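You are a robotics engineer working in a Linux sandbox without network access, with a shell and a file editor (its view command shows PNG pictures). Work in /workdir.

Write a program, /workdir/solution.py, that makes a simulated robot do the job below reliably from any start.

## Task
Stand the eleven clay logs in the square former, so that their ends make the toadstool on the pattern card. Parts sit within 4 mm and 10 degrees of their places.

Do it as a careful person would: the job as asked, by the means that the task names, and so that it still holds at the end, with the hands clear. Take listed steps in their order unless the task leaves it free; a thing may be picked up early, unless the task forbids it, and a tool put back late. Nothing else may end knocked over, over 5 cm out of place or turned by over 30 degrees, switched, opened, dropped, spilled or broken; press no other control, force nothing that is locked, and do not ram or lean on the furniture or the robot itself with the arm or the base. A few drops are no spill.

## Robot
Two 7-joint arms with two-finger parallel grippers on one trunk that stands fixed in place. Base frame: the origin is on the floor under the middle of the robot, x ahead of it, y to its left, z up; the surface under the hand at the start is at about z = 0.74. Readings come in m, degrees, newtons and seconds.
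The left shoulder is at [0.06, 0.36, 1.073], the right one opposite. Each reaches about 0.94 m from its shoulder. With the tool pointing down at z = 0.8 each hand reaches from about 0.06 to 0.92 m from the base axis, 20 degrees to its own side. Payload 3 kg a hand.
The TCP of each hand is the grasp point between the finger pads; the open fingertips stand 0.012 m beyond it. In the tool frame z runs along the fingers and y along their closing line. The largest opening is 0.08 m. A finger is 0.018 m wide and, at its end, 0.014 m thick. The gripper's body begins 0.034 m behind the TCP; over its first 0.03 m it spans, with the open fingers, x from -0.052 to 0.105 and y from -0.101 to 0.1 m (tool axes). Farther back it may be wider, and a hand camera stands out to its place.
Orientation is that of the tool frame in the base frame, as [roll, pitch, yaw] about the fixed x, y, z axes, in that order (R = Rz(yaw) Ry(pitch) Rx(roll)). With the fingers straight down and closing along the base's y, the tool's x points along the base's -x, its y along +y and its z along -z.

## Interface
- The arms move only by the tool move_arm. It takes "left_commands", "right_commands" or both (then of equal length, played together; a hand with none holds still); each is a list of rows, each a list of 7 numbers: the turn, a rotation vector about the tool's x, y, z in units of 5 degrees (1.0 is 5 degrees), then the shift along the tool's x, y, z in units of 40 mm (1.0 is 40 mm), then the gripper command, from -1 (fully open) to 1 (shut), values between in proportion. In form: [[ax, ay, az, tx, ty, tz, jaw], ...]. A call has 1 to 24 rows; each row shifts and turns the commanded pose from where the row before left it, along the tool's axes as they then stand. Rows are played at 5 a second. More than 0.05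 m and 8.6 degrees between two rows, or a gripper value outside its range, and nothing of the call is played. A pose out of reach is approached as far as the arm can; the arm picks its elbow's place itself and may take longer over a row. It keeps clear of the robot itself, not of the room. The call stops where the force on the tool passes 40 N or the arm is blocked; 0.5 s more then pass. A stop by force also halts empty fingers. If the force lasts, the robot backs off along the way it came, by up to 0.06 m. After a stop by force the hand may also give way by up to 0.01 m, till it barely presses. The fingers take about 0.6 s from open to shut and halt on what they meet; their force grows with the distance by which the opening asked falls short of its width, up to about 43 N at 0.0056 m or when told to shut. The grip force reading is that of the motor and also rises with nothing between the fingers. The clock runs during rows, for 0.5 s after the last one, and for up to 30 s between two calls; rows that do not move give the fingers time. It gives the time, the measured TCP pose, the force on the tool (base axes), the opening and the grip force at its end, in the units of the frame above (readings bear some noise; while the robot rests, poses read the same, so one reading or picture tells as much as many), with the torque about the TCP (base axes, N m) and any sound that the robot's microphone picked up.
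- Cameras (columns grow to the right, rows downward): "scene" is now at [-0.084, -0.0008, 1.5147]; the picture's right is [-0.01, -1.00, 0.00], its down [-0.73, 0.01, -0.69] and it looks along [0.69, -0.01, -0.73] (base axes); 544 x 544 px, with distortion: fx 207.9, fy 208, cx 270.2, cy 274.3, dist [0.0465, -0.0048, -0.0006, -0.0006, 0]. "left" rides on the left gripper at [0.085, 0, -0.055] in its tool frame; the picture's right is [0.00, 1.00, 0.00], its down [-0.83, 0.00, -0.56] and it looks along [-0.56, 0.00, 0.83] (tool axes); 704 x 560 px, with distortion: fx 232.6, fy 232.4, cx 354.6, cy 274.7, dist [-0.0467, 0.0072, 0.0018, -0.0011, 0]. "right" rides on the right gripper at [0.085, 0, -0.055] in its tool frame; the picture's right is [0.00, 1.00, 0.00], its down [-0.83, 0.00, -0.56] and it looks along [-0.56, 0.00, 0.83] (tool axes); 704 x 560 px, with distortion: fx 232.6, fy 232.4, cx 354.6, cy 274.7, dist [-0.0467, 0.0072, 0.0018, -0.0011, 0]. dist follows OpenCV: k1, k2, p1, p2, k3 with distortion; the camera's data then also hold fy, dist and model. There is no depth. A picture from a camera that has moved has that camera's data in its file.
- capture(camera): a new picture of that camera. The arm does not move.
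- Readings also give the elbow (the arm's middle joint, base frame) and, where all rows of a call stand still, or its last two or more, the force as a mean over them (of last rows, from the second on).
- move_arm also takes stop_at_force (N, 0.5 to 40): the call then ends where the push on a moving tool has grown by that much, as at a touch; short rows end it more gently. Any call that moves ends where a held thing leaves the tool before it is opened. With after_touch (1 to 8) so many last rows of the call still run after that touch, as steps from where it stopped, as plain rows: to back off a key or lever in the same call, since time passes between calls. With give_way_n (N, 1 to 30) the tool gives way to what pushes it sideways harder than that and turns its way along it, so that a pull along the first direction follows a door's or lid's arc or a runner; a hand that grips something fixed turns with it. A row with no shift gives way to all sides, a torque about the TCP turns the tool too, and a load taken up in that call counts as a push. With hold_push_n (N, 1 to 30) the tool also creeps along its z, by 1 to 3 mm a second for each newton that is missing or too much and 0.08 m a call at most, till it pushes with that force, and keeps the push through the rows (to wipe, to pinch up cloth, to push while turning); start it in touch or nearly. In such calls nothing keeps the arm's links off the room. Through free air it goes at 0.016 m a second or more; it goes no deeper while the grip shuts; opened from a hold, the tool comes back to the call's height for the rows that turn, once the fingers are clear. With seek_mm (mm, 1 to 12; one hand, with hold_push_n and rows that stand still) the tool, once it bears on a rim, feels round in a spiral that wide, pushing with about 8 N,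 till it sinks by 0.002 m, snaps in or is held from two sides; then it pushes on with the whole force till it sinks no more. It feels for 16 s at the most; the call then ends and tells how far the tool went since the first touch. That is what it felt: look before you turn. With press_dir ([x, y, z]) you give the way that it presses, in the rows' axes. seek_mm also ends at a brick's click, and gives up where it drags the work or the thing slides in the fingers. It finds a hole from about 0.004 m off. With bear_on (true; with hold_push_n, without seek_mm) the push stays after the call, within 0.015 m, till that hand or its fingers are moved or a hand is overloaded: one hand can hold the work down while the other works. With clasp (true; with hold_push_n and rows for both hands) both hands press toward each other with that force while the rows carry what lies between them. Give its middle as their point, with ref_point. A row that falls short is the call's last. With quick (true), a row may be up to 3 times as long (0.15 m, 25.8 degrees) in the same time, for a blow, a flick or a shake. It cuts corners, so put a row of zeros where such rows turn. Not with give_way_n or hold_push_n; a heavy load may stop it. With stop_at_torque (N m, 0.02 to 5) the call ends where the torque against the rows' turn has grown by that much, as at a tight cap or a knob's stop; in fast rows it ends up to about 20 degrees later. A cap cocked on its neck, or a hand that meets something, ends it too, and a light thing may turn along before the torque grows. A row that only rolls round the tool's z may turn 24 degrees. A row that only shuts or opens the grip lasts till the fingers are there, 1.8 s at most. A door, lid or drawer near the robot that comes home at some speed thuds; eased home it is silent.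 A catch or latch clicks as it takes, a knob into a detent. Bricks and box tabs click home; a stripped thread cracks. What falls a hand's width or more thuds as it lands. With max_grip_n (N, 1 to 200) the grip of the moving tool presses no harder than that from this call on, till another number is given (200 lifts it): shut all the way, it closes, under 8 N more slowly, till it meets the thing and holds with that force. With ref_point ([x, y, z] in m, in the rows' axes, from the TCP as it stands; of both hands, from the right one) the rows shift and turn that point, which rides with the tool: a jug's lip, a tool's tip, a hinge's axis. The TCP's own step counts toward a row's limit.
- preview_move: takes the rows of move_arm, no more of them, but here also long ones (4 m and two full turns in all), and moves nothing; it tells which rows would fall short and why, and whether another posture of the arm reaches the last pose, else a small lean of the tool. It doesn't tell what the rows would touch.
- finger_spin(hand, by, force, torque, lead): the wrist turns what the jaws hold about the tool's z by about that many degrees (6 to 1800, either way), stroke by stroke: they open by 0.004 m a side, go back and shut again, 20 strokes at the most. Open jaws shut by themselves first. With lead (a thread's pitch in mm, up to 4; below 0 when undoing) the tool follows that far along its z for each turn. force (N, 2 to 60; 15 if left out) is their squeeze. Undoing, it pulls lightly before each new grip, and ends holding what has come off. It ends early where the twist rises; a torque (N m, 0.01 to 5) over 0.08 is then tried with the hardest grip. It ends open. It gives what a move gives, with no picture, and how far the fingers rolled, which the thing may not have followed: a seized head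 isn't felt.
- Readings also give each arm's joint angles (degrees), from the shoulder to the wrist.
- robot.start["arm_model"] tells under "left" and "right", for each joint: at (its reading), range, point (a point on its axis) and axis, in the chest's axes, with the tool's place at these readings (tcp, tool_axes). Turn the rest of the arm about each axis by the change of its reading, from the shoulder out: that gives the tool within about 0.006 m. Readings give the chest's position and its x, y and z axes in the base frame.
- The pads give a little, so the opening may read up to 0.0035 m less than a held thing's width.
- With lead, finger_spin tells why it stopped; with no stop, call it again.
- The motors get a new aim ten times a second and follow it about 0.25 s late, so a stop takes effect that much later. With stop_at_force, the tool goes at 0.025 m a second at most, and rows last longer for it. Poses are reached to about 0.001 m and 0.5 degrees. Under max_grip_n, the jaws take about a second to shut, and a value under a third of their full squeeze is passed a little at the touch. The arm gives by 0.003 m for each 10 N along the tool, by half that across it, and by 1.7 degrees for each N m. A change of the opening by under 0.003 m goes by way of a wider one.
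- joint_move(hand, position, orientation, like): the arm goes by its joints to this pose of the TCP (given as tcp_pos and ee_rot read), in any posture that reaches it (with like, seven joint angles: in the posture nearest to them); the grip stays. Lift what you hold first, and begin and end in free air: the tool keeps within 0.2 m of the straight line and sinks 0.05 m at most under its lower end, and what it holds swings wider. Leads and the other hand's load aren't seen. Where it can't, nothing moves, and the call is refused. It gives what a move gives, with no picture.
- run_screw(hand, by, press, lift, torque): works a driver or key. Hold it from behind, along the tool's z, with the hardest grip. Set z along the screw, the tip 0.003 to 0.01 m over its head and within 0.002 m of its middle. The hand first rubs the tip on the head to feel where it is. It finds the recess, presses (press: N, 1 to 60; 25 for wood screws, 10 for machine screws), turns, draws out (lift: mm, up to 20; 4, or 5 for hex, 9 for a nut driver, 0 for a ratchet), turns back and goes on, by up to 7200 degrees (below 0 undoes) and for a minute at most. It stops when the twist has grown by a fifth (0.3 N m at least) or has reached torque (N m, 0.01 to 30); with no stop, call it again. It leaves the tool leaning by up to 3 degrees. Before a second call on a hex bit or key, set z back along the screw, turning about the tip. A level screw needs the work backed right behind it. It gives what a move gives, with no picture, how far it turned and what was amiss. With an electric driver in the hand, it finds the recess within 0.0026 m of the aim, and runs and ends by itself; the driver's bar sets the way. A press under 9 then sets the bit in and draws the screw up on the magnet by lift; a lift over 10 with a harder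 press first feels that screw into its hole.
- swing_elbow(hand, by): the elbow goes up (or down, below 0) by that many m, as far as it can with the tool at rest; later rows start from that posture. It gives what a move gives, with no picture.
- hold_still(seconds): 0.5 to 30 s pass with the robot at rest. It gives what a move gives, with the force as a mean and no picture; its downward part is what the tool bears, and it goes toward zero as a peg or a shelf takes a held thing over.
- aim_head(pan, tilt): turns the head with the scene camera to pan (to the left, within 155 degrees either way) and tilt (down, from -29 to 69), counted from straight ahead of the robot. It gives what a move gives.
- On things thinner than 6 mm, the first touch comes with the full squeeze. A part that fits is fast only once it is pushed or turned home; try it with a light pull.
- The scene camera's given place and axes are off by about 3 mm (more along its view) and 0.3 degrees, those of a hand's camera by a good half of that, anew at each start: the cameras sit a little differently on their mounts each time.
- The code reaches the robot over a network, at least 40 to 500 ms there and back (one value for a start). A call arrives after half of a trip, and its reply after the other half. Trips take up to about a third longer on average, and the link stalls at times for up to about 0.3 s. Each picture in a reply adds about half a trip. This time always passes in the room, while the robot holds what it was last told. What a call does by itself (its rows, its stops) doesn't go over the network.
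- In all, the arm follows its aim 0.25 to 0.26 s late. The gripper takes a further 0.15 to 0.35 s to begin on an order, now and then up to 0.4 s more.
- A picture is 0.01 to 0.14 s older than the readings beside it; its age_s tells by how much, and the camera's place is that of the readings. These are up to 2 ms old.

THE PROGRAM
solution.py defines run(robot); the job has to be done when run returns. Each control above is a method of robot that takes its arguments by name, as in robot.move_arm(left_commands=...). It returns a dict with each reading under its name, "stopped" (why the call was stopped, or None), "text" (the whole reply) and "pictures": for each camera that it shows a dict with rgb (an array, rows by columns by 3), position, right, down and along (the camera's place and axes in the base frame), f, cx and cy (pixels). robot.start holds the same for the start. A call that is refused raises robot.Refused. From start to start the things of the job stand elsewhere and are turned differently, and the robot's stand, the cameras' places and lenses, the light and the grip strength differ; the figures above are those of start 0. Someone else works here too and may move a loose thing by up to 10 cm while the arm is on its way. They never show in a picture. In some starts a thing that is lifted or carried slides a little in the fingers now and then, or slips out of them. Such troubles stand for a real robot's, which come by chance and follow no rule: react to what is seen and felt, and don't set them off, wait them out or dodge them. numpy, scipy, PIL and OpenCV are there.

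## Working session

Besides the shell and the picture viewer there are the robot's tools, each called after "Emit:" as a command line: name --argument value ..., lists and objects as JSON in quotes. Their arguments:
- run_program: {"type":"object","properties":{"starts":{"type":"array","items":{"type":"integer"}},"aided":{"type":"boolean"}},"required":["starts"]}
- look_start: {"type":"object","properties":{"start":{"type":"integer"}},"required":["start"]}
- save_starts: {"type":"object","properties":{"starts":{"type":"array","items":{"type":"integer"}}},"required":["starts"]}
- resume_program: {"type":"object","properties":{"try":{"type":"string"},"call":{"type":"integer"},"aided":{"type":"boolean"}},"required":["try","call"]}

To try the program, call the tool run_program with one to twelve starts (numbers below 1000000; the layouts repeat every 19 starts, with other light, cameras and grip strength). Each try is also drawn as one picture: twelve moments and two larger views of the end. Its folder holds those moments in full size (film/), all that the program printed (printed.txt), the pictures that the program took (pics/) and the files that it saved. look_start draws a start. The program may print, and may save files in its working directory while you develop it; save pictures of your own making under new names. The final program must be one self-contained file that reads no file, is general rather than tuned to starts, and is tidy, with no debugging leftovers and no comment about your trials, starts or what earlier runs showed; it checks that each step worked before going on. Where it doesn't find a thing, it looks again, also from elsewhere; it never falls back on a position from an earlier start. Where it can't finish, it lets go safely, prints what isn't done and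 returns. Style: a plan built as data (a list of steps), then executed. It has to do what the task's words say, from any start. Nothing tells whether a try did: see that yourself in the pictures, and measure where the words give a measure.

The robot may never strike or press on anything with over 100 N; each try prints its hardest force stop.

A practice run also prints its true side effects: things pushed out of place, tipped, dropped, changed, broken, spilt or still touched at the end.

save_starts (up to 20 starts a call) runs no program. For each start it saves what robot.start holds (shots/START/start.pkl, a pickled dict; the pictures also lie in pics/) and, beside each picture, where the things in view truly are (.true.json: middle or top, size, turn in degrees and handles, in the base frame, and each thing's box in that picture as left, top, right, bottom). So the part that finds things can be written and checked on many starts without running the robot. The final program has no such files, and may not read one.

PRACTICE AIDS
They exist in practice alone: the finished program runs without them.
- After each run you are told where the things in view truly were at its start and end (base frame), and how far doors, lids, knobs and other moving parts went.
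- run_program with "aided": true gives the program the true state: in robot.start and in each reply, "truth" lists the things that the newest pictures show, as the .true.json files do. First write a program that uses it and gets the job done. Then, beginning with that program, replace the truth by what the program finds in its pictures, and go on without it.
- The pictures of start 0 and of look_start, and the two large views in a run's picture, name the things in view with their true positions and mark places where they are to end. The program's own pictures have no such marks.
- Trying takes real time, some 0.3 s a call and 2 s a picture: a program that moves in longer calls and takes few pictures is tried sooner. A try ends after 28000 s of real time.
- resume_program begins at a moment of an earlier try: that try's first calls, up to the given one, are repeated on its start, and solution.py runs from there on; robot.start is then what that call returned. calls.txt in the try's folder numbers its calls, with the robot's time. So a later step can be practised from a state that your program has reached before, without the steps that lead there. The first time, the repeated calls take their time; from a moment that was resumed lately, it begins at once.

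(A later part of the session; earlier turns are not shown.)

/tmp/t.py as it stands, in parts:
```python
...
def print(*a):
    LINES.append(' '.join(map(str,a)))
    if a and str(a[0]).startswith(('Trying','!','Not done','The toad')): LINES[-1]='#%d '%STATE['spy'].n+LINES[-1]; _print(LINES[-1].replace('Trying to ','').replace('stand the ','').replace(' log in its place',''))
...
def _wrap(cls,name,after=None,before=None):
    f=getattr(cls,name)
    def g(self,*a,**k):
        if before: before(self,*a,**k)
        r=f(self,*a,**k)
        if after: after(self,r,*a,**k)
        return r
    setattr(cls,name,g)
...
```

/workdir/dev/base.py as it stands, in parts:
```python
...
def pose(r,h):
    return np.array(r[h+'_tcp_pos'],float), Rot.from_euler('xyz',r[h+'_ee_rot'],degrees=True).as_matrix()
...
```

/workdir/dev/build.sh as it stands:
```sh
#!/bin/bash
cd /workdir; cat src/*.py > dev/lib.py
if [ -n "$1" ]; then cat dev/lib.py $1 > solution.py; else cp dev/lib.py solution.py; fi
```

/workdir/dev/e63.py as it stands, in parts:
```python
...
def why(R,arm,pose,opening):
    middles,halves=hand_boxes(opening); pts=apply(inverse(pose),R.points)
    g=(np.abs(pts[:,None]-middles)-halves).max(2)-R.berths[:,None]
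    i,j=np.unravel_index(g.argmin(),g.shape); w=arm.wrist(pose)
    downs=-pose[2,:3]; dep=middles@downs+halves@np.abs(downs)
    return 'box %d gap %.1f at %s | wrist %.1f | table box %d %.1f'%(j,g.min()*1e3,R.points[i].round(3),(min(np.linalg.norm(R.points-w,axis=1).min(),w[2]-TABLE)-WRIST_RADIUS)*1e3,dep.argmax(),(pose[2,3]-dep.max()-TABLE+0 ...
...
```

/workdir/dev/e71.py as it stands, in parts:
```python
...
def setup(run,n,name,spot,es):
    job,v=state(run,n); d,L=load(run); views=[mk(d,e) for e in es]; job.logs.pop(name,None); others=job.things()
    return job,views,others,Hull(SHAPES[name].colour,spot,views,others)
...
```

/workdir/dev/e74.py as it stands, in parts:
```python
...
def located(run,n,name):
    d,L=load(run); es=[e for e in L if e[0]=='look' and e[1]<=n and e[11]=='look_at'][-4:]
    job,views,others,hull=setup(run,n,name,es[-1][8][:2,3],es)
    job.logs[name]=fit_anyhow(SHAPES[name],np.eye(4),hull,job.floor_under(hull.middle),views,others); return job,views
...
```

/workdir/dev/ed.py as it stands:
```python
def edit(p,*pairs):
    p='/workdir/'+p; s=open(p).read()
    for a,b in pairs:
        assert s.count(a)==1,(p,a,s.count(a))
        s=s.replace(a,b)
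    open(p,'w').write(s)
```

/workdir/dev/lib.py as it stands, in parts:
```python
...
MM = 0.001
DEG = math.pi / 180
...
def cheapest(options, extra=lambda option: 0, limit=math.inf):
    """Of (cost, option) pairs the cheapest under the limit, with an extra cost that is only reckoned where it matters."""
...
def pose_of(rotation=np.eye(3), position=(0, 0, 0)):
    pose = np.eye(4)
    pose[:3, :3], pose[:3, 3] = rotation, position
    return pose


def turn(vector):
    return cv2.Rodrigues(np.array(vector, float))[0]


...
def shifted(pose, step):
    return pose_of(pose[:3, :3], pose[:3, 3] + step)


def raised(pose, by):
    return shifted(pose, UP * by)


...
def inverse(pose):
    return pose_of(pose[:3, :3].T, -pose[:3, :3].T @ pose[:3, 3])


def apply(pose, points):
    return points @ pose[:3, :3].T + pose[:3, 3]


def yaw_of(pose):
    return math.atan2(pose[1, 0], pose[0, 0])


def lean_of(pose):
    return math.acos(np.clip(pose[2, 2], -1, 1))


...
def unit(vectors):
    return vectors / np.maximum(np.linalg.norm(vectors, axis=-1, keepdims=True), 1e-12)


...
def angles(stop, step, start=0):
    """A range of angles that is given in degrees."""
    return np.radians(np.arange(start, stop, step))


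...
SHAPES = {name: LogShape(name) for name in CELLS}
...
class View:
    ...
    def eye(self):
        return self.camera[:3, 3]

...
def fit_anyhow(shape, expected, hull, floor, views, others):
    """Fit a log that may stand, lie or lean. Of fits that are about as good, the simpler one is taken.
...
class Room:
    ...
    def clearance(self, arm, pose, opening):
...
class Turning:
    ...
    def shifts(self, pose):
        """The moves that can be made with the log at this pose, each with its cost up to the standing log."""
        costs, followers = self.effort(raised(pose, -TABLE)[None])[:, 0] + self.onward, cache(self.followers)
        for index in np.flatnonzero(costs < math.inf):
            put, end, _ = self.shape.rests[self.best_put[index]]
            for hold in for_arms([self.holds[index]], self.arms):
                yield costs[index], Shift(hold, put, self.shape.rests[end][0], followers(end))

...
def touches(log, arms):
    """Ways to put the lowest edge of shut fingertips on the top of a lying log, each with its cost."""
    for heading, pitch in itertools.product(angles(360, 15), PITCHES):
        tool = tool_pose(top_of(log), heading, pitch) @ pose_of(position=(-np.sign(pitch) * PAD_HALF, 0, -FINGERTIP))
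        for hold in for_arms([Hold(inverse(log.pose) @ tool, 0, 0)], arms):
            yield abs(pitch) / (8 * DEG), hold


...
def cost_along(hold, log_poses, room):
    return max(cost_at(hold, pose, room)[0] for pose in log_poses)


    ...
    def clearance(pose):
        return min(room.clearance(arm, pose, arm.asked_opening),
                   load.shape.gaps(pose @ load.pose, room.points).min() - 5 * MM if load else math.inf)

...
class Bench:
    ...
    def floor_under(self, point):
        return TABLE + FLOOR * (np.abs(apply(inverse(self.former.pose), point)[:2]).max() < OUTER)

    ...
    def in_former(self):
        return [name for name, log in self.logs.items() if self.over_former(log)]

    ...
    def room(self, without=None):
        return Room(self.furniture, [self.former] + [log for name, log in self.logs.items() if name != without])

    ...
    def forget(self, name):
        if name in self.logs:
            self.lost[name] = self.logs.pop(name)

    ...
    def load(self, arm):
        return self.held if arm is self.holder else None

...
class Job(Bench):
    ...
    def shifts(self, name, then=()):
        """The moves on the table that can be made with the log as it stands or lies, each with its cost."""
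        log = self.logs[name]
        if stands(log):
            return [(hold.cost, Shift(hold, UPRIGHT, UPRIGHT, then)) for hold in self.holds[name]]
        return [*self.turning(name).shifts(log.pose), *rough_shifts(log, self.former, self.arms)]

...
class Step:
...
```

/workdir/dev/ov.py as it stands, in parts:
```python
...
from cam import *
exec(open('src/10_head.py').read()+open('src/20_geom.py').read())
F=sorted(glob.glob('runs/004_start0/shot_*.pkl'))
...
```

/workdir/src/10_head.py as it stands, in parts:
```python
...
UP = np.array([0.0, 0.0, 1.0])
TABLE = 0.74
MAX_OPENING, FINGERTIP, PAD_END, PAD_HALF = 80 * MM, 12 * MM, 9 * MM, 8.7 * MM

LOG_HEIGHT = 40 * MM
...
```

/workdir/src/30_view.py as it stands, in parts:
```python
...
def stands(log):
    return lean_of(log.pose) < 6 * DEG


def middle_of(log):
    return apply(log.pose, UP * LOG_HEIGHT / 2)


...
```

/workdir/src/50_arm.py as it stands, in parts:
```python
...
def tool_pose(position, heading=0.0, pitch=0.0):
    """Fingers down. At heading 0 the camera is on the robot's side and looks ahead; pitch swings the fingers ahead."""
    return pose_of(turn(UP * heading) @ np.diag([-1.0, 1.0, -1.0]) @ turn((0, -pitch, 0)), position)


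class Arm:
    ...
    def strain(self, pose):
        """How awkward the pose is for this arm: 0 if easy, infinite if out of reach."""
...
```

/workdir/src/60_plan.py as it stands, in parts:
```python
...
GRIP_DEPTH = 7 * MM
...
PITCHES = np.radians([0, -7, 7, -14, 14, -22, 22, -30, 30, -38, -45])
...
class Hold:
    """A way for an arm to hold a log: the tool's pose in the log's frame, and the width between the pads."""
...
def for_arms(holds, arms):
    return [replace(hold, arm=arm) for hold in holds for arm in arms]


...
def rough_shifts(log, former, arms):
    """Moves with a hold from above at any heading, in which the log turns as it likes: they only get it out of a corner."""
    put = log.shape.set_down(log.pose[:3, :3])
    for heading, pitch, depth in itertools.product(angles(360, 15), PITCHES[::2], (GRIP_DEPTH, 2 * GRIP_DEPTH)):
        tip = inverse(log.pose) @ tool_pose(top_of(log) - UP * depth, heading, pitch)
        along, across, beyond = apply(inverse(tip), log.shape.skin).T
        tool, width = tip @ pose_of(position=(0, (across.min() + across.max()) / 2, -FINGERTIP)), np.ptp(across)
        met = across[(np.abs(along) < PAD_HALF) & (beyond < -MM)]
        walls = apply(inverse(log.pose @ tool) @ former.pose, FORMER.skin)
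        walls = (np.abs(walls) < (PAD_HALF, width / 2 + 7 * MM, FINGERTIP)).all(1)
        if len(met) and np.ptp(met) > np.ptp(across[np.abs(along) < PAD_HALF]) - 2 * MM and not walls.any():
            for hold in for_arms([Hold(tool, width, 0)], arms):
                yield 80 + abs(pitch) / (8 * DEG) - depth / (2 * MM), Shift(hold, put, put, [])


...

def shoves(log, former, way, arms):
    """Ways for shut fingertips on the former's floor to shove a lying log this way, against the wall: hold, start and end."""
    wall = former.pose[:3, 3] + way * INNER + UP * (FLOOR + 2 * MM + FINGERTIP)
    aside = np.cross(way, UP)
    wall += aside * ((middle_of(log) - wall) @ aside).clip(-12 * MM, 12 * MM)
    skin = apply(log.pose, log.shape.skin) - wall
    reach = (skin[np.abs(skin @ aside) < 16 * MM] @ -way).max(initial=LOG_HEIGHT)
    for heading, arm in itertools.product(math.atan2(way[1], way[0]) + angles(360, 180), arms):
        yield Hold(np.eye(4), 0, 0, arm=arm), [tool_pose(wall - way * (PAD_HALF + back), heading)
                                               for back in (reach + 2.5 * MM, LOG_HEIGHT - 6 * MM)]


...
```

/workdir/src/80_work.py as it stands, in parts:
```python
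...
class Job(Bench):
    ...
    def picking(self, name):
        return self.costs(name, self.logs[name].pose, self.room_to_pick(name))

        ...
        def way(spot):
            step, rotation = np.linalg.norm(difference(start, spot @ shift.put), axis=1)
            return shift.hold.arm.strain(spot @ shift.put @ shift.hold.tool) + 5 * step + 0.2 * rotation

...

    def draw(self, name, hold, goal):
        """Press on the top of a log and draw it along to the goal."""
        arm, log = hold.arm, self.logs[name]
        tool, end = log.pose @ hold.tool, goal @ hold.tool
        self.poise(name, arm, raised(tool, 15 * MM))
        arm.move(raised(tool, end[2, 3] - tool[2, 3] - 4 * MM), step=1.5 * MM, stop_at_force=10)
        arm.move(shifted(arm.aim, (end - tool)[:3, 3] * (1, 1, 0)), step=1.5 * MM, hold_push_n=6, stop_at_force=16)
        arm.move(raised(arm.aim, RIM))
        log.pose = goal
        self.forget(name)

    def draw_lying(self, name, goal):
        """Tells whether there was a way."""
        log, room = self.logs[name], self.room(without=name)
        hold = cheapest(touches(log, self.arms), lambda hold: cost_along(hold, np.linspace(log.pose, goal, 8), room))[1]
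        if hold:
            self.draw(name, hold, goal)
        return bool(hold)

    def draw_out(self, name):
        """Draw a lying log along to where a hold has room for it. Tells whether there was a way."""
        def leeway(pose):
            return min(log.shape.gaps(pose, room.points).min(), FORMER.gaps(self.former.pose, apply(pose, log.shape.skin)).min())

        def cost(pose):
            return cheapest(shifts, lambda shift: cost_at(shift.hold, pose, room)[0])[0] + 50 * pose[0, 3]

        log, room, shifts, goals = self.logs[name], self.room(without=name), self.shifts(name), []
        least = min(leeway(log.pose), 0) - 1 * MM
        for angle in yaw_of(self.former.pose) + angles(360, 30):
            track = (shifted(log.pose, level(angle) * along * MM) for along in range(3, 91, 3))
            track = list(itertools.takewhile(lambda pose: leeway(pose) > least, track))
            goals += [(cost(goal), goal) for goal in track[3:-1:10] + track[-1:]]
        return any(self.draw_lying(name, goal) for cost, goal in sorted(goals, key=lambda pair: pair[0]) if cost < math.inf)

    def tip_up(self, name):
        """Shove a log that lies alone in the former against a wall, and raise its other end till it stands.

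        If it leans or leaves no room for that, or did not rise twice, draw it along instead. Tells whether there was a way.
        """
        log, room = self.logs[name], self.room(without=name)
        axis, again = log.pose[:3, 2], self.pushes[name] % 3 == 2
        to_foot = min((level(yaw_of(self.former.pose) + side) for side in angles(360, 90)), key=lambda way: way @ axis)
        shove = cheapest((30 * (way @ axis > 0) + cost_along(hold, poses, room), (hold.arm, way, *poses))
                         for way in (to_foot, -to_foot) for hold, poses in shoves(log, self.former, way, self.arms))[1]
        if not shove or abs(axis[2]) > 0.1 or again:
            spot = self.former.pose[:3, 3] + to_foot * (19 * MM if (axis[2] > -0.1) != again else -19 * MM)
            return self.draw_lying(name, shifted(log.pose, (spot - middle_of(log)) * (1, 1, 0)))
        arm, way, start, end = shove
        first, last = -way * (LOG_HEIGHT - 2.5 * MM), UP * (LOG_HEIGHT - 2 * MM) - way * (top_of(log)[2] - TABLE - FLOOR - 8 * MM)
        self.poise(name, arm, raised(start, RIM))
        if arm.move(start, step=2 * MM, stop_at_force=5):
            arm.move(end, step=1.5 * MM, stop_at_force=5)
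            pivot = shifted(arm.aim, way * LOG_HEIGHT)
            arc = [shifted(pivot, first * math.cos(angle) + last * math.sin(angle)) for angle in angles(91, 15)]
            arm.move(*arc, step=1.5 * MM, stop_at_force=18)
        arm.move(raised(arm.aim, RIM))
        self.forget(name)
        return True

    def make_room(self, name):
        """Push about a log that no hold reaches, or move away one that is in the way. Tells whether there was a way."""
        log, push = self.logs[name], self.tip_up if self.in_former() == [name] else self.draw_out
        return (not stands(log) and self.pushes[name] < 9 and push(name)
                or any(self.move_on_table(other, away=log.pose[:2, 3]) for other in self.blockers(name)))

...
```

View /workdir/v/a.png

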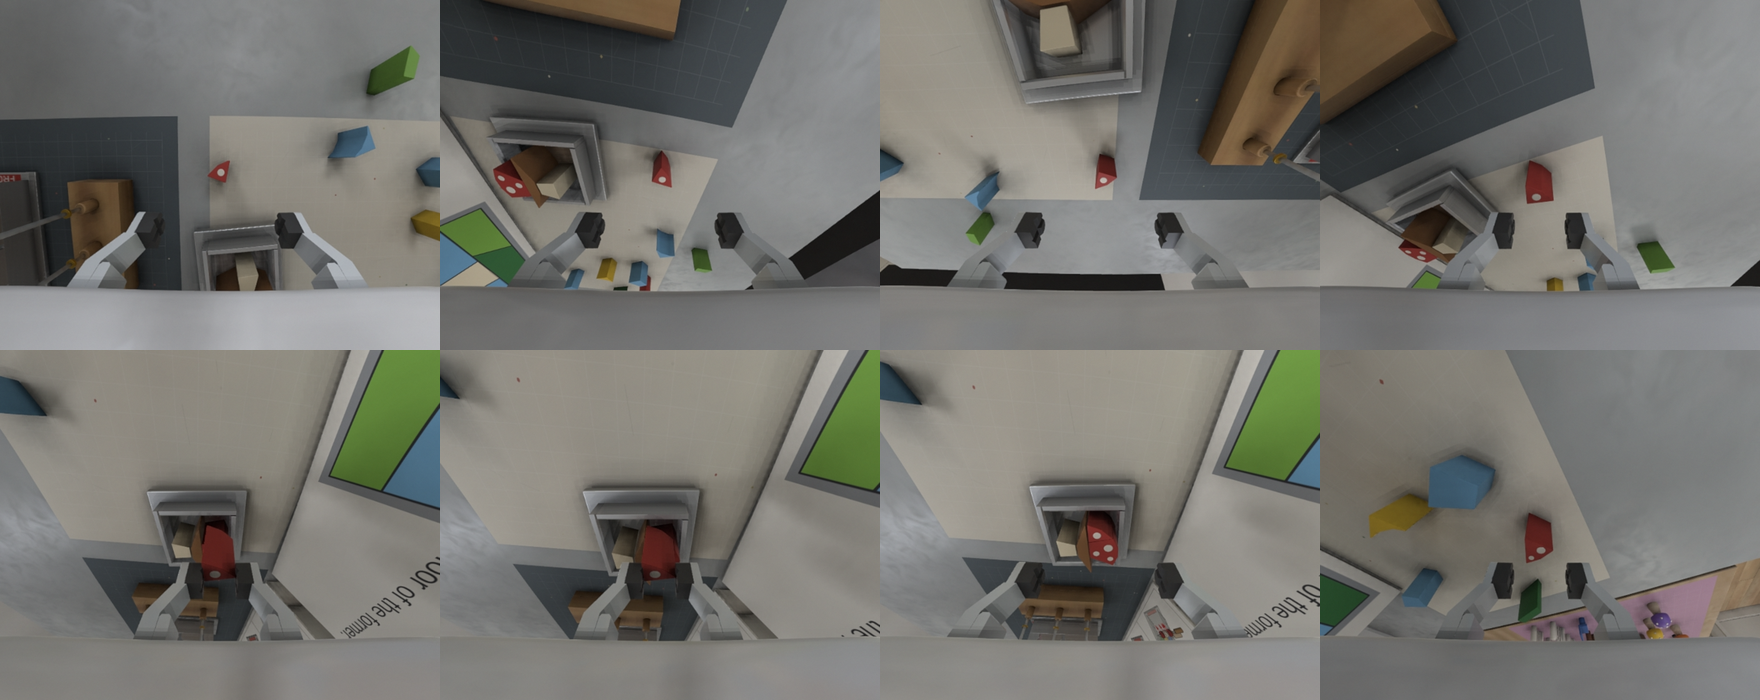

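```bash
cd /workdir; export OMP_NUM_THREADS=1; sed -n 137,164p runs/053_start132/log.txt | cut -c1-200; python - <<'E'
import pickle
L=pickle.load(open('runs/053_start132/log.pkl','rb'))
for e in L:
    if e[0]=='move' and 283<=e[1]<=300: print(e[1],e[2],e[3],e[4],e[5],e[6],e[8] and e[8][:50],e[10])
    if e[0]=='look' and 270<=e[1]<=301: print(e[1],'look',{k:(v['centre'],v['tilt']) for k,v in e[7].items() if k in('brown','medium red','square cane former')})
E
```

```text
      former 0.68 (-0.3 0.0 0.0|-0.0 -0.0 0.3)
   #274 measure brown 4 0.98 err (0.2 0.5 -0.2|0.3 -0.1 0.2) at (0.2 0.5 -0.2|0.3 -0.1 1.9)
   #274 measure large red 4 1.01 err (-0.6 -0.4 -0.1|-0.6 0.7 0.6) at (1.2 0.0 -0.1|-0.6 0.7 1.3)
   #274 measure cream 4 0.91 err (-0.3 -0.6 0.1|-0.1 0.1 -0.6) at (-0.9 -0.3 0.1|-0.1 0.1 1.2)
   #274 measure small red 4 1.04 err (0.4 0.5 -0.3|0.0 -0.4 -0.6) at (2.1 0.0 -0.3|0.0 -0.4 0.1)
   #274 measure medium red 4 0.12 err centre [-7.5 54.3 17.6] tilt 107 vs 0 at (-2.7 2.2 0.6|0.3 0.2 -0.5)
#274 identify red [ 0.762 -0.265] 4 False 10s
      former 0.70 (-0.5 -0.1 0.0|-0.0 -0.0 0.2)
   #285 measure brown 4 0.92 err (-0.1 0.0 -0.4|-0.4 0.3 0.4) at (-0.3 -0.1 -0.4|-0.4 0.3 2.2)
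   #285 measure large red 4 1.01 err (-0.3 0.1 -0.1|-0.0 0.4 0.1) at (1.3 0.4 -0.1|-0.0 0.4 0.9)
   #285 measure cream 4 1.03 err (-0.1 -0.2 0.1|-0.1 0.2 -0.6) at (-0.8 0.1 0.1|-0.1 0.2 1.2)
   #285 measure small red 4 1.03 err (0.6 0.8 -0.1|0.2 -0.3 -0.3) at (2.1 0.2 -0.1|0.2 -0.3 0.5)
#285 identify red [ 0.798 -0.348] 4 True 2s medium red 0.82 centre [-0.1  0.3 -0.5] tilt 107 vs 107
#285 Trying to stand the medium red log in its place: the medium red log is hemmed in.
#285 ! draw medium red [ 0.791 -0.317  0.76 ] [ 0.774 -0.355  0.76 ]
   #292 forget medium red draw
      former 0.67 (-0.4 0.0 0.0|-0.0 -0.0 0.3)
   #301 measure brown 4 0.00 err centre [11.7  2.3 -0.2] tilt 26 vs 0 at (-0.5 -0.4 -0.2|-0.2 0.3 2.0)
   #301 forget brown review
   #301 measure large red 4 0.37 err (-12.5 4.4 -0.5|-0.8 -0.1 -17.0) at (2.2 -1.7 -0.5|-0.7 -0.2 -0.2)
   #301 forget large red review
   #301 measure cream 4 0.00 err centre [11.8  0.2 -0.6] tilt 26 vs 0 at (-0.2 -1.0 0.4|-0.1 0.4 -0.8)
   #301 forget cream review
   #301 measure small red 4 0.00 err centre [10.7 11.7 -4.1] tilt 40 vs 0 at (2.1 0.2 -0.1|0.2 -0.3 0.5)
   #301 forget small red review
#301 identify red [ 0.777 -0.374] 4 True 16s medium red 0.78 centre [-0.4 -0.2  0.1] tilt 90 vs 90
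      former 0.69 (-0.4 0.1 0.0|-0.0 -0.0 0.2)
   #310 measure brown 4 0.06 err centre [11.7  1.9 12.8] tilt 26 vs 1 at (0.0 -0.4 12.8|-0.5 -0.4 0.3)
270 look {'square cane former': ([0.762, -0.265, 0.756], 0), 'brown': ([0.763, -0.265, 0.77], 0), 'medium red': ([0.792, -0.336, 0.753], 107)}
272 look {'square cane former': ([0.762, -0.265, 0.756], 0), 'brown': ([0.763, -0.265, 0.77], 0), 'medium red': ([0.792, -0.336, 0.753], 107)}
274 look {'square cane former': ([0.762, -0.265, 0.756], 0), 'brown': ([0.763, -0.265, 0.77], 0), 'medium red': ([0.792, -0.336, 0.753], 107)}
277 look {'square cane former': ([0.762, -0.265, 0.756], 0), 'brown': ([0.763, -0.265, 0.77], 0), 'medium red': ([0.792, -0.336, 0.753], 107)}
280 look {'square cane former': ([0.762, -0.265, 0.756], 0), 'brown': ([0.763, -0.265, 0.77], 0), 'medium red': ([0.792, -0.336, 0.753], 107)}
282 look {'square cane former': ([0.762, -0.265, 0.756], 0), 'brown': ([0.763, -0.265, 0.77], 0), 'medium red': ([0.792, -0.336, 0.753], 107)}
283 right [0.8018, -0.3441, 0.8443] [-179.8, 0.0, 19.8] 0.0799 [0.7, -0.7, 0.5] None [-25.6, 58.6, 39.5, 74.1, -38.3, 60.6, -181.0]
284 right [0.8018, -0.3441, 0.8444] [-179.8, -0.1, 19.8] 0.0799 [0.0, -0.5, -0.1] None [-25.6, 58.5, 39.5, 74.2, -38.3, 60.5, -180.9]
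285 look {'square cane former': ([0.762, -0.265, 0.756], 0), 'brown': ([0.763, -0.265, 0.77], 0), 'medium red': ([0.792, -0.336, 0.753], 107)}
286 right [0.6594, -0.2634, 0.9384] [179.9, 10.0, -114.1] 0.0 [0.2, 0.0, 0.0] None [-25.1, 20.5, 33.9, 118.2, -4.0, 39.6, -56.3]
287 right [0.7386, -0.307, 0.8855] [-179.6, 22.0, 89.9] 0.0 [-0.1, 0.2, 0.7] None [13.4, 38.0, -5.2, 91.8, -22.3, 56.5, 112.7]
288 right [0.7955, -0.3395, 0.8007] [-179.8, 22.0, 90.0] 0.0 [-0.3, 0.3, 0.5] None [10.3, 55.9, -6.2, 73.6, -20.5, 55.3, 109.2]
289 right [0.7961, -0.3393, 0.7853] [180.0, 22.0, 89.9] 0.0 [-1.3, -0.4, 7.3] None [10.3, 57.7, -6.4, 72.7, -20.4, 54.3, 109.6]
290 right [0.7816, -0.3713, 0.7796] [179.9, 21.1, 90.1] 0.0 [-0.8, 3.3, 6.0] None [8.2, 54.7, -6.9, 79.5, -20.6, 49.4, 107.9]
291 right [0.779, -0.3744, 0.7813] [179.9, 20.9, 90.4] 0.0 [-1.4, 6.0, 5.7] None [7.9, 53.9, -6.9, 80.8, -20.6, 48.6, 107.5]
292 right [0.7786, -0.3794, 0.8108] [179.9, 21.9, 89.9] 0.0 [0.3, -0.6, 0.6] None [8.5, 50.7, -7.7, 82.0, -20.8, 50.8, 107.3]
293 right [0.7055, -0.3056, 0.8839] [-179.7, -15.6, -148.6] 0.0796 [-0.1, 0.3, 1.0] None [-10.5, 39.6, 21.3, 89.5, -21.3, 69.1, -13.0]
294 right [0.7842, -0.3415, 0.8326] [-180.0, -30.4, -100.2] 0.0796 [-0.2, 0.0, -0.3] None [-2.4, 56.8, 16.4, 68.2, -44.6, 73.7, -51.9]
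295 look {'square cane former': ([0.762, -0.265, 0.756], 0), 'brown': ([0.751, -0.267, 0.77], 26), 'medium red': ([0.792, -0.344, 0.747], 90)}
296 right [0.7812, -0.3609, 0.8388] [180.0, -15.6, -100.0] 0.0796 [0.1, -0.3, -0.1] None [-13.9, 52.1, 23.8, 77.4, -38.7, 62.8, -57.0]
297 look {'square cane former': ([0.762, -0.265, 0.756], 0), 'brown': ([0.751, -0.267, 0.77], 26), 'medium red': ([0.792, -0.344, 0.747], 90)}
298 right [0.7728, -0.3407, 0.8341] [179.9, -30.0, -80.2] 0.0796 [0.7, -0.6, 0.3] None [-7.1, 48.9, 19.1, 84.3, -53.6, 59.9, -61.2]
299 look {'square cane former': ([0.762, -0.265, 0.756], 0), 'brown': ([0.751, -0.267, 0.77], 26), 'medium red': ([0.792, -0.344, 0.747], 90)}
300 right [0.7613, -0.3447, 0.8342] [179.8, -30.3, -60.0] 0.0796 [-0.2, -0.2, 0.1] None [-12.3, 43.6, 20.8, 96.0, -63.5, 46.4, -70.9]
301 look {'square cane former': ([0.762, -0.265, 0.756], 0), 'brown': ([0.751, -0.267, 0.77], 26), 'medium red': ([0.792, -0.344, 0.747], 90)}
```

```bash
cd /workdir/dev; export OMP_NUM_THREADS=1; ./build.sh; cat > e79.py <<'E'
from e74 import *
from e63 import why
run,n,name='053_start132',421,'medium red'
d,L=load(run); es=[e for e in L if e[0]=='look' and e[1]<=n and e[11]=='look_at'][-4:]
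job,views,others,hull=setup(run,n,name,np.array([0.794,-0.344]),es)
log=job.logs[name]=fit_anyhow(SHAPES[name],np.eye(4),hull,job.floor_under(hull.middle),views,others)
print(log.pose.round(3),job.card.pose[:3,3],job.former.pose[:3,3],yaw_of(job.former.pose)/DEG)
R=job.room(); out=[]
for c,s in job.shifts(name):
    h=s.hold; T=log.pose@h.tool; st=max(h.arm.strain(raised(T,b)) for b in (0,0.07))
    if st<99: out.append((round(R.clearance(h.arm,T,h.width+0.005)*1e3,1),round(c),h.arm.hand,round(st,1),round(yaw_of(T)/DEG),round(math.asin(-T[2,0])/DEG),round(h.width*1e3),why(R,h.arm,T,h.width+0.005)))
for o in sorted(out,reverse=True)[:8]: print(o)
R=job.room(name); out=[]
for c,h in touches(log,job.arms):
    T=log.pose@h.tool; st=max(h.arm.strain(raised(T,b)) for b in (0,0.07))
    if st<99: out.append((round(R.clearance(h.arm,T,0.005)*1e3,1),h.arm.hand,round(st,1),round(yaw_of(T)/DEG),round(math.asin(-T[2,0])/DEG),why(R,h.arm,T,0.005)))
for o in sorted(out,reverse=True)[:12]: print(o)
E
python e79.py
```

```text
[[-0.47 -0.88  0.09  0.79]
 [-0.04 -0.08 -1.   -0.32]
 [ 0.88 -0.48  0.    0.75]
 [ 0.    0.    0.    1.  ]] [ 0.88 -0.14  0.74] [ 0.76 -0.27  0.74] -84.75503255042875
(np.float64(-3.2), 32, 'right', np.float64(1.3), -175, -12, 40, 'box 1 gap -3.2 at [ 0.8  -0.3   0.77] | wrist 61.8 | table box 0 9.7')
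(np.float64(-3.2), 23, 'right', np.float64(1.3), 5, 12, 40, 'box 4 gap -3.2 at [ 0.8  -0.3   0.77] | wrist 61.8 | table box 3 9.7')
(np.float64(-3.8), 32, 'right', np.float64(1.3), -175, -12, 40, 'box 0 gap -3.8 at [ 0.8  -0.32  0.75] | wrist 59.7 | table box 0 6.8')
(np.float64(-3.8), 23, 'right', np.float64(1.3), 5, 12, 40, 'box 3 gap -3.8 at [ 0.8  -0.32  0.75] | wrist 59.7 | table box 3 6.8')
(np.float64(-4.0), 32, 'right', np.float64(0.9), -175, -12, 40, 'box 1 gap -4.0 at [ 0.79 -0.3   0.77] | wrist 62.3 | table box 0 11.0')
(np.float64(-4.0), 23, 'right', np.float64(0.9), 5, 12, 40, 'box 4 gap -4.0 at [ 0.79 -0.3   0.77] | wrist 62.3 | table box 3 11.0')
(np.float64(-4.1), 31, 'right', np.float64(0.9), 5, 12, 40, 'box 6 gap -4.1 at [ 0.78 -0.43  0.8 ] | wrist 58.0 | table box 3 5.1')
(np.float64(-4.1), 31, 'right', np.float64(0.9), -175, -12, 40, 'box 6 gap -4.1 at [ 0.78 -0.43  0.8 ] | wrist 60.1 | table box 0 8.0')
(np.float64(12.9), 'right', np.float64(0.6), 75, 0, 'box 10 gap 12.9 at [ 0.78 -0.43  0.89] | wrist 60.8 | table box 0 27.8')
(np.float64(12.8), 'right', 0.0, 90, 7, 'box 7 gap 12.8 at [ 0.76 -0.28  0.79] | wrist 71.1 | table box 0 27.7')
(np.float64(11.0), 'right', np.float64(1.0), 75, 14, 'box 6 gap 11.0 at [ 0.92 -0.34  0.79] | wrist 90.2 | table box 0 27.7')
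(np.float64(11.0), 'right', np.float64(0.8), 75, 7, 'box 6 gap 11.0 at [ 0.92 -0.34  0.79] | wrist 72.9 | table box 0 27.7')
(np.float64(10.9), 'right', 0.0, 90, 0, 'box 10 gap 10.9 at [ 0.71 -0.43  0.89] | wrist 60.8 | table box 0 27.8')
(np.float64(9.7), 'right', np.float64(2.0), 30, 14, 'box 10 gap 9.7 at [ 0.78 -0.43  0.89] | wrist 85.9 | table box 0 27.7')
(np.float64(8.7), 'right', np.float64(1.9), 60, 0, 'box 10 gap 8.7 at [ 0.78 -0.43  0.89] | wrist 60.8 | table box 0 27.8')
(np.float64(8.6), 'right', np.float64(2.0), 60, 7, 'box 6 gap 8.6 at [ 0.91 -0.37  0.79] | wrist 73.9 | table box 0 27.7')
(np.float64(6.3), 'right', np.float64(0.5), -150, -14, 'box 9 gap 6.3 at [ 0.72 -0.43  0.86] | wrist 85.9 | table box 0 27.7')
(np.float64(6.1), 'right', np.float64(1.2), 75, 22, 'box 6 gap 6.1 at [ 0.76 -0.29  0.79] | wrist 110.1 | table box 0 27.7')
(np.float64(5.9), 'right', 0.0, 105, 14, 'box 7 gap 5.9 at [ 0.77 -0.28  0.79] | wrist 81.3 | table box 0 27.7')
(np.float64(5.9), 'right', 0.0, 90, 14, 'box 7 gap 5.9 at [ 0.77 -0.28  0.79] | wrist 86.8 | table box 0 27.7')
```

```bash
cd /workdir; export OMP_NUM_THREADS=1; python - <<'E'
import sys; sys.path.insert(0,'dev'); from ed import edit
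edit('src/80_work.py',
('''        """Tells whether there was a way."""
        log, room = self.logs[name], self.room(without=name)
        hold = cheapest(touches(log, self.arms), lambda hold: cost_along(hold, np.linspace(log.pose, goal, 8), room))[1]
''','''        """Tells whether there was a way. The log may sink as it is drawn, so a hand with room to follow it is better."""
        def cost(hold):
            return cost_along(hold, track, room) + min(cost_along(hold, [raised(pose, -8 * MM) for pose in track], room), 12)

        log, room = self.logs[name], self.room(without=name)
        track = np.linspace(log.pose, goal, 12)
        hold = cheapest(touches(log, self.arms), cost)[1]
'''),
("range(3, 91, 3)","range(3, 181, 3)"))
E
dev/build.sh; cd dev; cat >> e79.py <<'E'
Job.draw=lambda job,name,hold,goal: print('draw',goal[:3,3],yaw_of(goal@hold.tool)/DEG,math.asin(-(goal@hold.tool)[2,0])/DEG)
t=time.time(); print(job.draw_out(name),time.time()-t)
n=285; es=[e for e in L if e[0]=='look' and e[1]<=n and e[11]=='look_at'][-4:]
job,views,others,hull=setup(run,n,name,np.array([0.794,-0.344]),es)
log=job.logs[name]=fit_anyhow(SHAPES[name],np.eye(4),hull,job.floor_under(hull.middle),views,others)
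t=time.time(); print(job.draw_out(name),time.time()-t)
E
python e79.py | tail -4
```

```text
draw [ 0.61 -0.34  0.75] 89.99999999999999 14.0
True 28.513176441192627
draw [ 0.61 -0.33  0.76] 89.99999999999997 7.00000000000001
True 10.422139644622803
```

```bash
cd /workdir; export OMP_NUM_THREADS=1; cp dev/lib.py dev/final_f.py; grep -n -A8 -E "^def (top_of|middle_of|stands)" src/*.py; cat dev/e71.py | head -20; cat dev/t_end.py dev/t_out.py
```

```text
src/30_view.py:116:def stands(log):
src/30_view.py-117-    return lean_of(log.pose) < 6 * DEG
src/30_view.py-118-
src/30_view.py-119-
src/30_view.py:120:def middle_of(log):
src/30_view.py-121-    return apply(log.pose, UP * LOG_HEIGHT / 2)
src/30_view.py-122-
src/30_view.py-123-
src/30_view.py:124:def top_of(log):
src/30_view.py-125-    """The point on the log that is straight over its middle."""
src/30_view.py-126-    plumb = middle_of(log) + np.outer(np.arange(0, LOG_HEIGHT, 0.5 * MM), UP)
src/30_view.py-127-    return plumb[(log.shape.gaps(log.pose, plumb) > 0).argmax()]
src/30_view.py-128-
src/30_view.py-129-
src/30_view.py-130-@dataclass
src/30_view.py-131-class Marks:
src/30_view.py-132-    """Points on a thing's edges as one view should show them."""
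from e63 import *
import re
def cases(pat):
  for d in sorted(glob.glob('/workdir/runs/'+pat)):
    run=d.split('/')[-1]
    for m in re.finditer(r'#(\d+) identify ([a-z ]+) \[ *(\S+) +(\S+) *\] (\d) (\w+) (\d+)s ?(.*)',open(d+'/log.txt').read()):
        n=int(m[1]); _,L=load(run); es=[e for e in L if e[0]=='look' and e[1]<=n and e[11]=='look_at'][-int(m[5]):]
        if int(m[5])<2: continue
        spot=np.array([float(m[3]),float(m[4])]); T={}
        for e in es: T.update(e[7])
        for name,t in T.items():
            if name in SHAPES and SHAPES[name].colour==m[2] and np.linalg.norm(t['centre'][:2]-spot)<0.045 and t['foot_top_z'][0]>0.7425 or name in SHAPES and SHAPES[name].colour==m[2] and np.linalg.norm(t['centre'][:2]-spot)<0.045 and t['tilt'] not in (0,90,180):
                if t['tilt']>8: yield run,n,name,spot,es,t,m[8]
def setup(run,n,name,spot,es):
    job,v=state(run,n); d,L=load(run); views=[mk(d,e) for e in es]; job.logs.pop(name,None); others=job.things()
    return job,views,others,Hull(SHAPES[name].colour,spot,views,others)
if __name__=='__main__':
  for run,n,name,spot,es,t,res in cases(sys.argv[1]):
    job,views,others,hull=setup(run,n,name,spot,es); shape=SHAPES[name]
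    print(run,n,name,t['tilt'],t['foot_top_z'],res,'hull %.2f'%hull.strength,(hull.middle-t['centre'])*1e3)

# resume near the end: take facing and packed logs from the truth
_sv=Job.survey
def _survey(job):
    _sv(job); T=STATE['T']
    b=_true(T['brown']); f=_true(T['square cane former'])
    job.former.pose=min((f@flat_pose(0,0,0,a) for a in angles(360,90)),key=lambda p:abs(wrap(yaw_of(p)-yaw_of(b)))); job.facing_chosen=True
    for n in SHAPES:
        if T[n]['centre'][2]>0.765: job.lost.pop(n,None); job.logs[n]=Thing(SHAPES[n],_true(T[n]))
    arm=job.arms[1]; arm.mount.pose=arm.mount.stated.copy()
    views=[job.look_from(arm,p) for p in viewpoints(arm,f[:3,3]+UP*.025,job.room())]
    fit(job.things(),views,(),(5,3,2,1.5),np.array([.3*MM]*2+[1e-6]*3+[1*DEG]),calibrate=True); print('! mount',arm.mount.pose[:3,3]*1e3,job.former.score)
Job.survey=_survey
STATE['T']={}
_wrap(Arm,'look',lambda a,v: STATE['T'].update(STATE['spy'].truth))
def _rep(job,*a):
    T=STATE['T']; F=_true(T['square cane former']); F=min((F@flat_pose(0,0,0,a) for a in angles(360,90)),key=lambda p:abs(wrap(yaw_of(p)-yaw_of(job.former.pose))))
    print('! former',T['square cane former']['centre'])
    for lab,g in (('true',lambda n:inverse(F@flat_pose(*SHAPES[n].home,FLOOR,0))@_true(T[n])),('seen',lambda n:inverse(job.home(n))@job.logs[n].pose)):
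        print('!',lab,*['%s(%.1f %.1f)'%(''.join(w[0] for w in n.split()),*(g(n)[:2,3]*1e3)) for n in SHAPES if n in job.logs])
_wrap(Job,'look_at',_rep)

# stop as soon as the former holds no lying log
_mp=make_plan
def make_plan(job):
    p=_mp(job); s=p[4]
    return p[:3]+[replace(s,done=lambda: all(stands(job.logs[n]) for n in job.in_former()))]+[Step('x',lambda:True,None,1)]
_sv=Job.survey
def _survey(job):
    _sv(job)
    for n in job.lost:
        t=STATE['T'].get(n)
        if t: job.lost[n]=Thing(SHAPES[n],pose_of(turn((0,1.5,0)),np.array(t['centre'])-(0.02,0,0)))
Job.survey=_survey
STATE['T']={}
_wrap(Arm,'look',lambda a,v: STATE['T'].update(STATE['spy'].truth))
```

```bash
cd /workdir; export OMP_NUM_THREADS=1; python - <<'E'
import sys; sys.path.insert(0,'dev'); from ed import edit
edit('src/30_view.py',
('''def top_of(log):
    """The point on the log that is straight over its middle."""
    plumb = middle_of(log) + np.outer(np.arange(0, LOG_HEIGHT, 0.5 * MM), UP)
''','''def rise_of(log):
    """The direction from the log's lower end to its upper end."""
    return log.pose[:3, 2] * math.copysign(1, log.pose[2, 2])


def top_of(log, along=0.0):
    """The point on the log that is straight over its middle, or over a point so far nearer to its upper end."""
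    plumb = middle_of(log) + rise_of(log) * along + np.outer(np.arange(0, LOG_HEIGHT, 0.5 * MM), UP)
'''))
edit('src/60_plan.py',
('''    for heading, pitch, depth in itertools.product(angles(360, 15), PITCHES[::2], (GRIP_DEPTH, 2 * GRIP_DEPTH)):
        tip = inverse(log.pose) @ tool_pose(top_of(log) - UP * depth, heading, pitch)
''','''    tops, depths = (top_of(log), top_of(log, 12 * MM)), (GRIP_DEPTH, 2 * GRIP_DEPTH)
    for top, depth, heading, pitch in itertools.product(tops, depths, angles(360, 15), PITCHES[::2]):
        tip = inverse(log.pose) @ tool_pose(top - UP * depth, heading, pitch)
'''),
('''def shoves(log''','''def props(log, arms):
    """Ways to put an edge of shut fingertips on the upper end of a leaning log, and the shift that draws it upright."""
    axis, corners = rise_of(log), apply(log.pose, log.shape.corners)
    foot, peak = corners[corners[:, 2].argsort()[[0, -1]]]
    point = (peak + 2 * (middle_of(log) + axis * LOG_HEIGHT / 2)) / 3
    upright = foot + turn(unit(np.cross(axis, UP)) * math.acos(axis[2])) @ (point - foot)
    outward, holds = unit(axis * (1, 1, 0)), []
    for side, skew, pitch in itertools.product(angles(360, 90), angles(21, 10, -20), PITCHES):
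        tip = tool_pose(point, math.atan2(axis[1], axis[0]) + side + skew, pitch)
        edge = (outward @ tip[:3, :2]).round() * (PAD_HALF, FINGER_THICKNESS)
        tool = inverse(log.pose) @ tip @ pose_of(position=-np.r_[edge, FINGERTIP])
        holds += for_arms([Hold(tool, 0, (abs(pitch) + abs(skew)) / (8 * DEG))], arms)
    return [(hold.cost, hold) for hold in holds], (upright - point) * (1, 1, 0)


def shoves(log'''))
edit('src/10_head.py',("MAX_OPENING, FINGERTIP, PAD_END, PAD_HALF = 80 * MM, 12 * MM, 9 * MM, 8.7 * MM","MAX_OPENING, FINGERTIP, FINGER_THICKNESS, PAD_END, PAD_HALF = 80 * MM, 12 * MM, 14 * MM, 9 * MM, 8.7 * MM"))
edit('src/80_work.py',
('''    def draw(self, name, hold, goal):''','''    def draw(self, name, hold, goal, push=6):'''),
('''step=1.5 * MM, stop_at_force=10)''','''step=1.5 * MM, stop_at_force=2 * push - 2)'''),
('''hold_push_n=6, stop_at_force=16)''','''hold_push_n=push, stop_at_force=16)'''),
('''    def tip_up(self, name):''','''    def prop_up(self, name):
        """Draw the upper end of a leaning log over its foot. Tells whether there was a way."""
        log, room = self.logs[name], self.room(without=name)
        holds, step = props(log, self.arms)
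        track = np.linspace(log.pose, shifted(log.pose, step), 6)
        hold = cheapest(holds, lambda hold: cost_along(hold, track, room))[1]
        if hold:
            self.draw(name, hold, track[-1], push=2)
        return bool(hold)

    def tip_up(self, name):'''),
('''        return (not stands(log) and self.pushes[name] < 9 and push(name)
''','''        leans = rise_of(log)[2] > 0.35 and self.pushes[name] % 3 < 2
        return (not stands(log) and self.pushes[name] < 9 and (leans and self.prop_up(name) or push(name))
'''))
E
dev/build.sh; cd dev; cat > e80.py <<'E'
from e74 import *
from e63 import why
Job.draw=lambda job,name,hold,goal,push=6: print('draw',name,(goal-job.logs[name].pose)[:3,3]*1e3,yaw_of(goal@hold.tool)/DEG,math.asin(-(goal@hold.tool)[2,0])/DEG)
for run,n in (('053_start129',163),('051_start126',274),('051_start126',299)):
    job,views=located(run,n,'small blue')
    if 'cream' not in job.logs: job,views=located(run,n,'cream')
    print(run,n,job.in_former())
    for name in ('small blue','cream'):
        log=job.logs[name]; print(name,lean_of(log.pose)/DEG)
        t=time.time(); pk=job.picking(name); c,s=cheapest(job.shifts(name),lambda s:pk(s.hold)); print('  grip',c,time.time()-t)
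        print('  prop',job.prop_up(name))
        R=job.room(name); out=[]
        for c,h in props(log,job.arms)[0]:
            T=log.pose@h.tool; st=max(h.arm.strain(raised(T,b)) for b in (0,0.07))
            if st<99: out.append((round(R.clearance(h.arm,T,0.005)*1e3,1),h.arm.hand,round(st,1),round(yaw_of(T)/DEG),round(math.asin(-T[2,0])/DEG),round(T[2,3],4),why(R,h.arm,T,0.005)))
        for o in sorted(out,reverse=True)[:3]: print('    ',*o)
E
python e80.py
```

```text
053_start129 163 ['brown', 'large red', 'small red', 'medium red', 'cream', 'small blue']
small blue 51.58986321644893
  grip inf 3.51836895942688
draw small blue [14.72 35.27  0.  ] 157.34275647740205 1.7492535761862533e-14
  prop True
     6.6 right 0.5 -13 -45 0.7971 box 0 gap 6.6 at [0.74 0.05 0.79] | wrist 78.0 | table box 3 45.3
     6.6 left 8.5 -13 -45 0.7971 box 0 gap 6.6 at [0.74 0.05 0.79] | wrist 81.4 | table box 3 45.3
     6.5 right 0.5 -23 -45 0.7971 box 0 gap 6.5 at [0.75 0.06 0.79] | wrist 88.6 | table box 3 45.3
cream 56.59175920513682
  grip inf 1.7463171482086182
  prop False
     2.8 right 8.2 40 -45 0.7926 box 0 gap 2.8 at [0.74 0.03 0.79] | wrist 74.3 | table box 0 40.8
     2.8 left 0.0 40 -45 0.7926 box 0 gap 2.8 at [0.74 0.03 0.79] | wrist 93.8 | table box 0 40.8
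     2.5 right 4.7 50 -38 0.7936 box 0 gap 2.5 at [0.74 0.03 0.79] | wrist 100.0 | table box 0 41.6
051_start126 274 ['brown', 'large red', 'small red', 'medium red', 'cream', 'small blue']
small blue 51.73343496248775
  grip 16.96497853350951 2.2970595359802246
draw small blue [-5.01 37.13  0.  ] -172.31502448069793 3.355552765167436e-15
  prop True
     8.7 right 0.0 8 0 0.7987 box 0 gap 8.7 at [ 0.62 -0.07  0.79] | wrist 166.5 | table box 3 49.7
     8.7 right 0.0 -172 0 0.7987 box 0 gap 8.7 at [ 0.62 -0.07  0.79] | wrist 166.5 | table box 0 49.7
     8.7 left 0.5 8 0 0.7987 box 0 gap 8.7 at [ 0.62 -0.07  0.79] | wrist 167.8 | table box 3 49.7
cream 127.63323078052485
  grip inf 3.998908042907715
  prop False
     4.1 right 7.3 62 -45 0.7934 box 0 gap 4.1 at [ 0.64 -0.1   0.79] | wrist 85.2 | table box 0 41.6
     4.1 left 1.4 62 -45 0.7934 box 0 gap 4.1 at [ 0.64 -0.1   0.79] | wrist 120.5 | table box 0 41.6
     2.7 right 6.4 62 -38 0.7944 box 0 gap 2.7 at [ 0.64 -0.1   0.79] | wrist 94.4 | table box 0 42.4
051_start126 299 ['brown', 'large red', 'small red', 'medium red', 'small blue', 'cream']
small blue 63.43525618626163
  grip 87.05650205784663 4.809448957443237
draw small blue [-9.62 44.23  0.  ] -167.73195470982992 7.308548979331213e-14
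  prop True
     8.1 right 0.0 12 0 0.7946 box 0 gap 8.1 at [ 0.62 -0.1   0.78] | wrist 162.3 | table box 0 45.6
     8.1 right 0.0 -168 0 0.7946 box 3 gap 8.1 at [ 0.62 -0.1   0.78] | wrist 162.3 | table box 3 45.6
     8.1 left 0.5 12 0 0.7946 box 0 gap 8.1 at [ 0.62 -0.1   0.78] | wrist 163.8 | table box 0 45.6
cream 46.158995628809684
  grip inf 2.512181043624878
draw cream [-25.45  20.7    0.  ] 70.8707750125835 -38.000000000000014
  prop True
     5.0 right 7.8 61 -45 0.7948 box 0 gap 5.0 at [ 0.64 -0.11  0.79] | wrist 85.4 | table box 0 43.0
     5.0 left 1.3 61 -45 0.7948 box 0 gap 5.0 at [ 0.64 -0.11  0.79] | wrist 121.0 | table box 0 43.0
     4.7 right 3.3 71 -45 0.7948 box 0 gap 4.7 at [ 0.64 -0.11  0.79] | wrist 96.9 | table box 0 43.0
```

```bash
cd /workdir; export OMP_NUM_THREADS=1; python - <<'E'
import sys; sys.path.insert(0,'dev'); from ed import edit
edit('src/60_plan.py',
('''and the shift that draws it upright."""
    axis, corners = rise_of(log), apply(log.pose, log.shape.corners)
    foot, peak = corners[corners[:, 2].argsort()[[0, -1]]]
    point = (peak + 2 * (middle_of(log) + axis * LOG_HEIGHT / 2)) / 3
    upright = foot + turn(unit(np.cross(axis, UP)) * math.acos(axis[2])) @ (point - foot)
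    outward, holds = unit(axis * (1, 1, 0)), []
''','''and the shift that tips it onto its foot."""
    axis, middle, corners = rise_of(log), middle_of(log), apply(log.pose, log.shape.corners)
    foot, peak = corners[corners[:, 2].argsort()[[0, -1]]]
    point, outward, holds = (peak + 2 * middle + axis * LOG_HEIGHT) / 3, unit(axis * (1, 1, 0)), []
    swing = math.atan2((middle - foot) @ outward, (middle - foot)[2]) + 12 * DEG
    tipped = foot + turn(np.cross(outward, UP) * swing) @ (point - foot)
'''),("(upright - point)","(tipped - point)"))
edit('dev/t_end.py',("    arm=job.arms[1]; arm.mount","""    for n in SHAPES:
        if T[n]['tilt']>8 and n in job.logs: job.forget(n)
    arm=job.arms[1]; arm.mount"""),("_wrap(Job,'look_at',_rep)","""_mp=make_plan
def make_plan(job):
    p=_mp(job); return p[:5]+[Step('x',lambda:True,None,1)]
CAP=330"""))
E
cat dev/t_log.py dev/t_end.py > /tmp/t.py; dev/build.sh /tmp/t.py; cd dev; python e80.py | grep -E "draw|prop|start"; sed -n 134,140p ../runs/053_start129/calls.txt | cut -c1-120
```

```text
053_start129 163 ['brown', 'large red', 'small red', 'medium red', 'cream', 'small blue']
draw small blue [ 8.76 20.99  0.  ] 157.34275647740205 1.7492535761862533e-14
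  prop True
draw cream [-14.19  24.6    0.  ] 49.96690005086512 -38.0
  prop True
051_start126 274 ['brown', 'large red', 'small red', 'medium red', 'cream', 'small blue']
draw small blue [-3.44 25.46  0.  ] -172.31502448069793 3.355552765167436e-15
  prop True
  prop False
051_start126 299 ['brown', 'large red', 'small red', 'medium red', 'small blue', 'cream']
draw small blue [-6.72 30.9   0.  ] -167.73195470982992 7.308548979331213e-14
  prop True
draw cream [-18.75  15.26   0.  ] -109.12922498741648 22.000000000000007
  prop True
134 278.4 s move_arm
135 281.4 s move_arm
136 282.2 s move_arm
137 285.4 s move_arm
138 287.2 s move_arm
139 287.3 s capture
140 291.0 s move_arm
```

Emit:
resume_program --try "053_start129" --call 138 --aided true

```text
start 129: the program ran to its end; ended at 416 s after 52 calls; force stops 0; side effects: none; picture: runs/055_start129/film.png
truly, at the start (base frame, m): square cane former middle [0.749, 0.052, 0.756], turned -20.0 degrees; dark green clay log middle [0.547, 0.026, 0.76], turned 176.0 degrees; light green clay log middle [0.679, 0.225, 0.76], turned -22.0 degrees; small blue clay log middle [0.606, 0.186, 0.76], turned -65.0 degrees; cream clay log middle [0.754, -0.073, 0.76], turned -94.0 degrees; large blue clay log middle [0.884, -0.024, 0.76], turned -59.0 degrees; brown clay log middle [0.871, 0.183, 0.76], turned 117.0 degrees; small red clay log middle [0.73, 0.235, 0.76], turned 110.0 degrees; large red clay log middle [0.768, -0.182, 0.76], turned 101.0 degrees; medium red clay log middle [0.815, -0.094, 0.76], turned -40.0 degrees; yellow clay log middle [0.681, -0.093, 0.76], turned -63.0 degrees; curved blue clay log middle [0.771, -0.29, 0.76], turned 143.0 degrees; tiny purple toadstool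 middle [0.569, 0.362, 0.758], turned -90.0 degrees; tiny yellow toadstool middle [0.582, 0.427, 0.758], turned -90.0 degrees; stone well middle [0.637, 0.36, 0.75], turned -90.0 degrees; orange snail middle [0.646, 0.433, 0.756], turned -70.0 degrees
truly, at the end (base frame, m): square cane former middle [0.749, 0.052, 0.756], turned -20.0 degrees; dark green clay log middle [0.547, 0.026, 0.76], turned 176.0 degrees; light green clay log middle [0.679, 0.225, 0.76], turned -22.0 degrees; small blue clay log middle [0.737, 0.068, 0.771], turned -84.0 degrees; cream clay log middle [0.728, 0.04, 0.77], turned -89.0 degrees; large blue clay log middle [0.884, -0.024, 0.76], turned -59.0 degrees; brown clay log middle [0.75, 0.053, 0.77], turned -110.0 degrees; small red clay log middle [0.774, 0.07, 0.77], turned -110.0 degrees; large red clay log middle [0.77, 0.046, 0.77], turned -110.0 degrees; medium red clay log middle [0.759, 0.027, 0.77], turned -110.0 degrees; yellow clay log middle [0.681, -0.093, 0.76], turned -63.0 degrees; curved blue clay log middle [0.771, -0.29, 0.76], turned 143.0 degrees; tiny orange toadstool middle [0.532, 0.497, 0.758], turned -90.0 degrees; tiny yellow toadstool middle [0.582, 0.427, 0.758], turned -90.0 degrees; pattern card middle [1.033, 0.006, 0.873], turned -90.0 degrees; garden base middle [0.682, 0.612, 0.753], turned -90.0 degrees
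#28 ! mount [ 83.58650249  -0.2943751  -53.09986119] 0.7836185350810135
Traceback (most recent call last):
  File "solution.py", line 2088, in run
    try: _run(spy)
         ~~~~^^^^^
  File "solution.py", line 2008, in run
    execute(plan, robot.Refused)
    ~~~~~~~^^^^^^^^^^^^^^^^^^^^^
  File "solution.py", line 1996, in execute
    step.act()
    ~~~~~~~~^^
  File "solution.py", line 1922, in free_strays
    elif not any(map(self.move_on_table, strays)) and not any(map(self.make_room, strays)):
                                                          ~~~^^^^^^^^^^^^^^^^^^^^^^^^^^^^^
  File "solution.py", line 1858, in make_room
    return (not stands(log) and self.pushes[name] < 9 and (leans and self.prop_up(name) or push(name))
                                                                     ~~~~~~~~~~~~^^^^^^
  File "solution.py", line 1826, in prop_up
    self.draw(name, hold, track[-1], push=2)
    ~~~~~~~~~^^^^^^^^^^^^^^^^^^^^^^^^^^^^^^^
  File "solution.py", line 2045, in g
    if before: before(self,*a,**k)
               ~~~~~~^^^^^^^^^^^^^
TypeError: <lambda>() got an unexpected keyword argument 'push'
```

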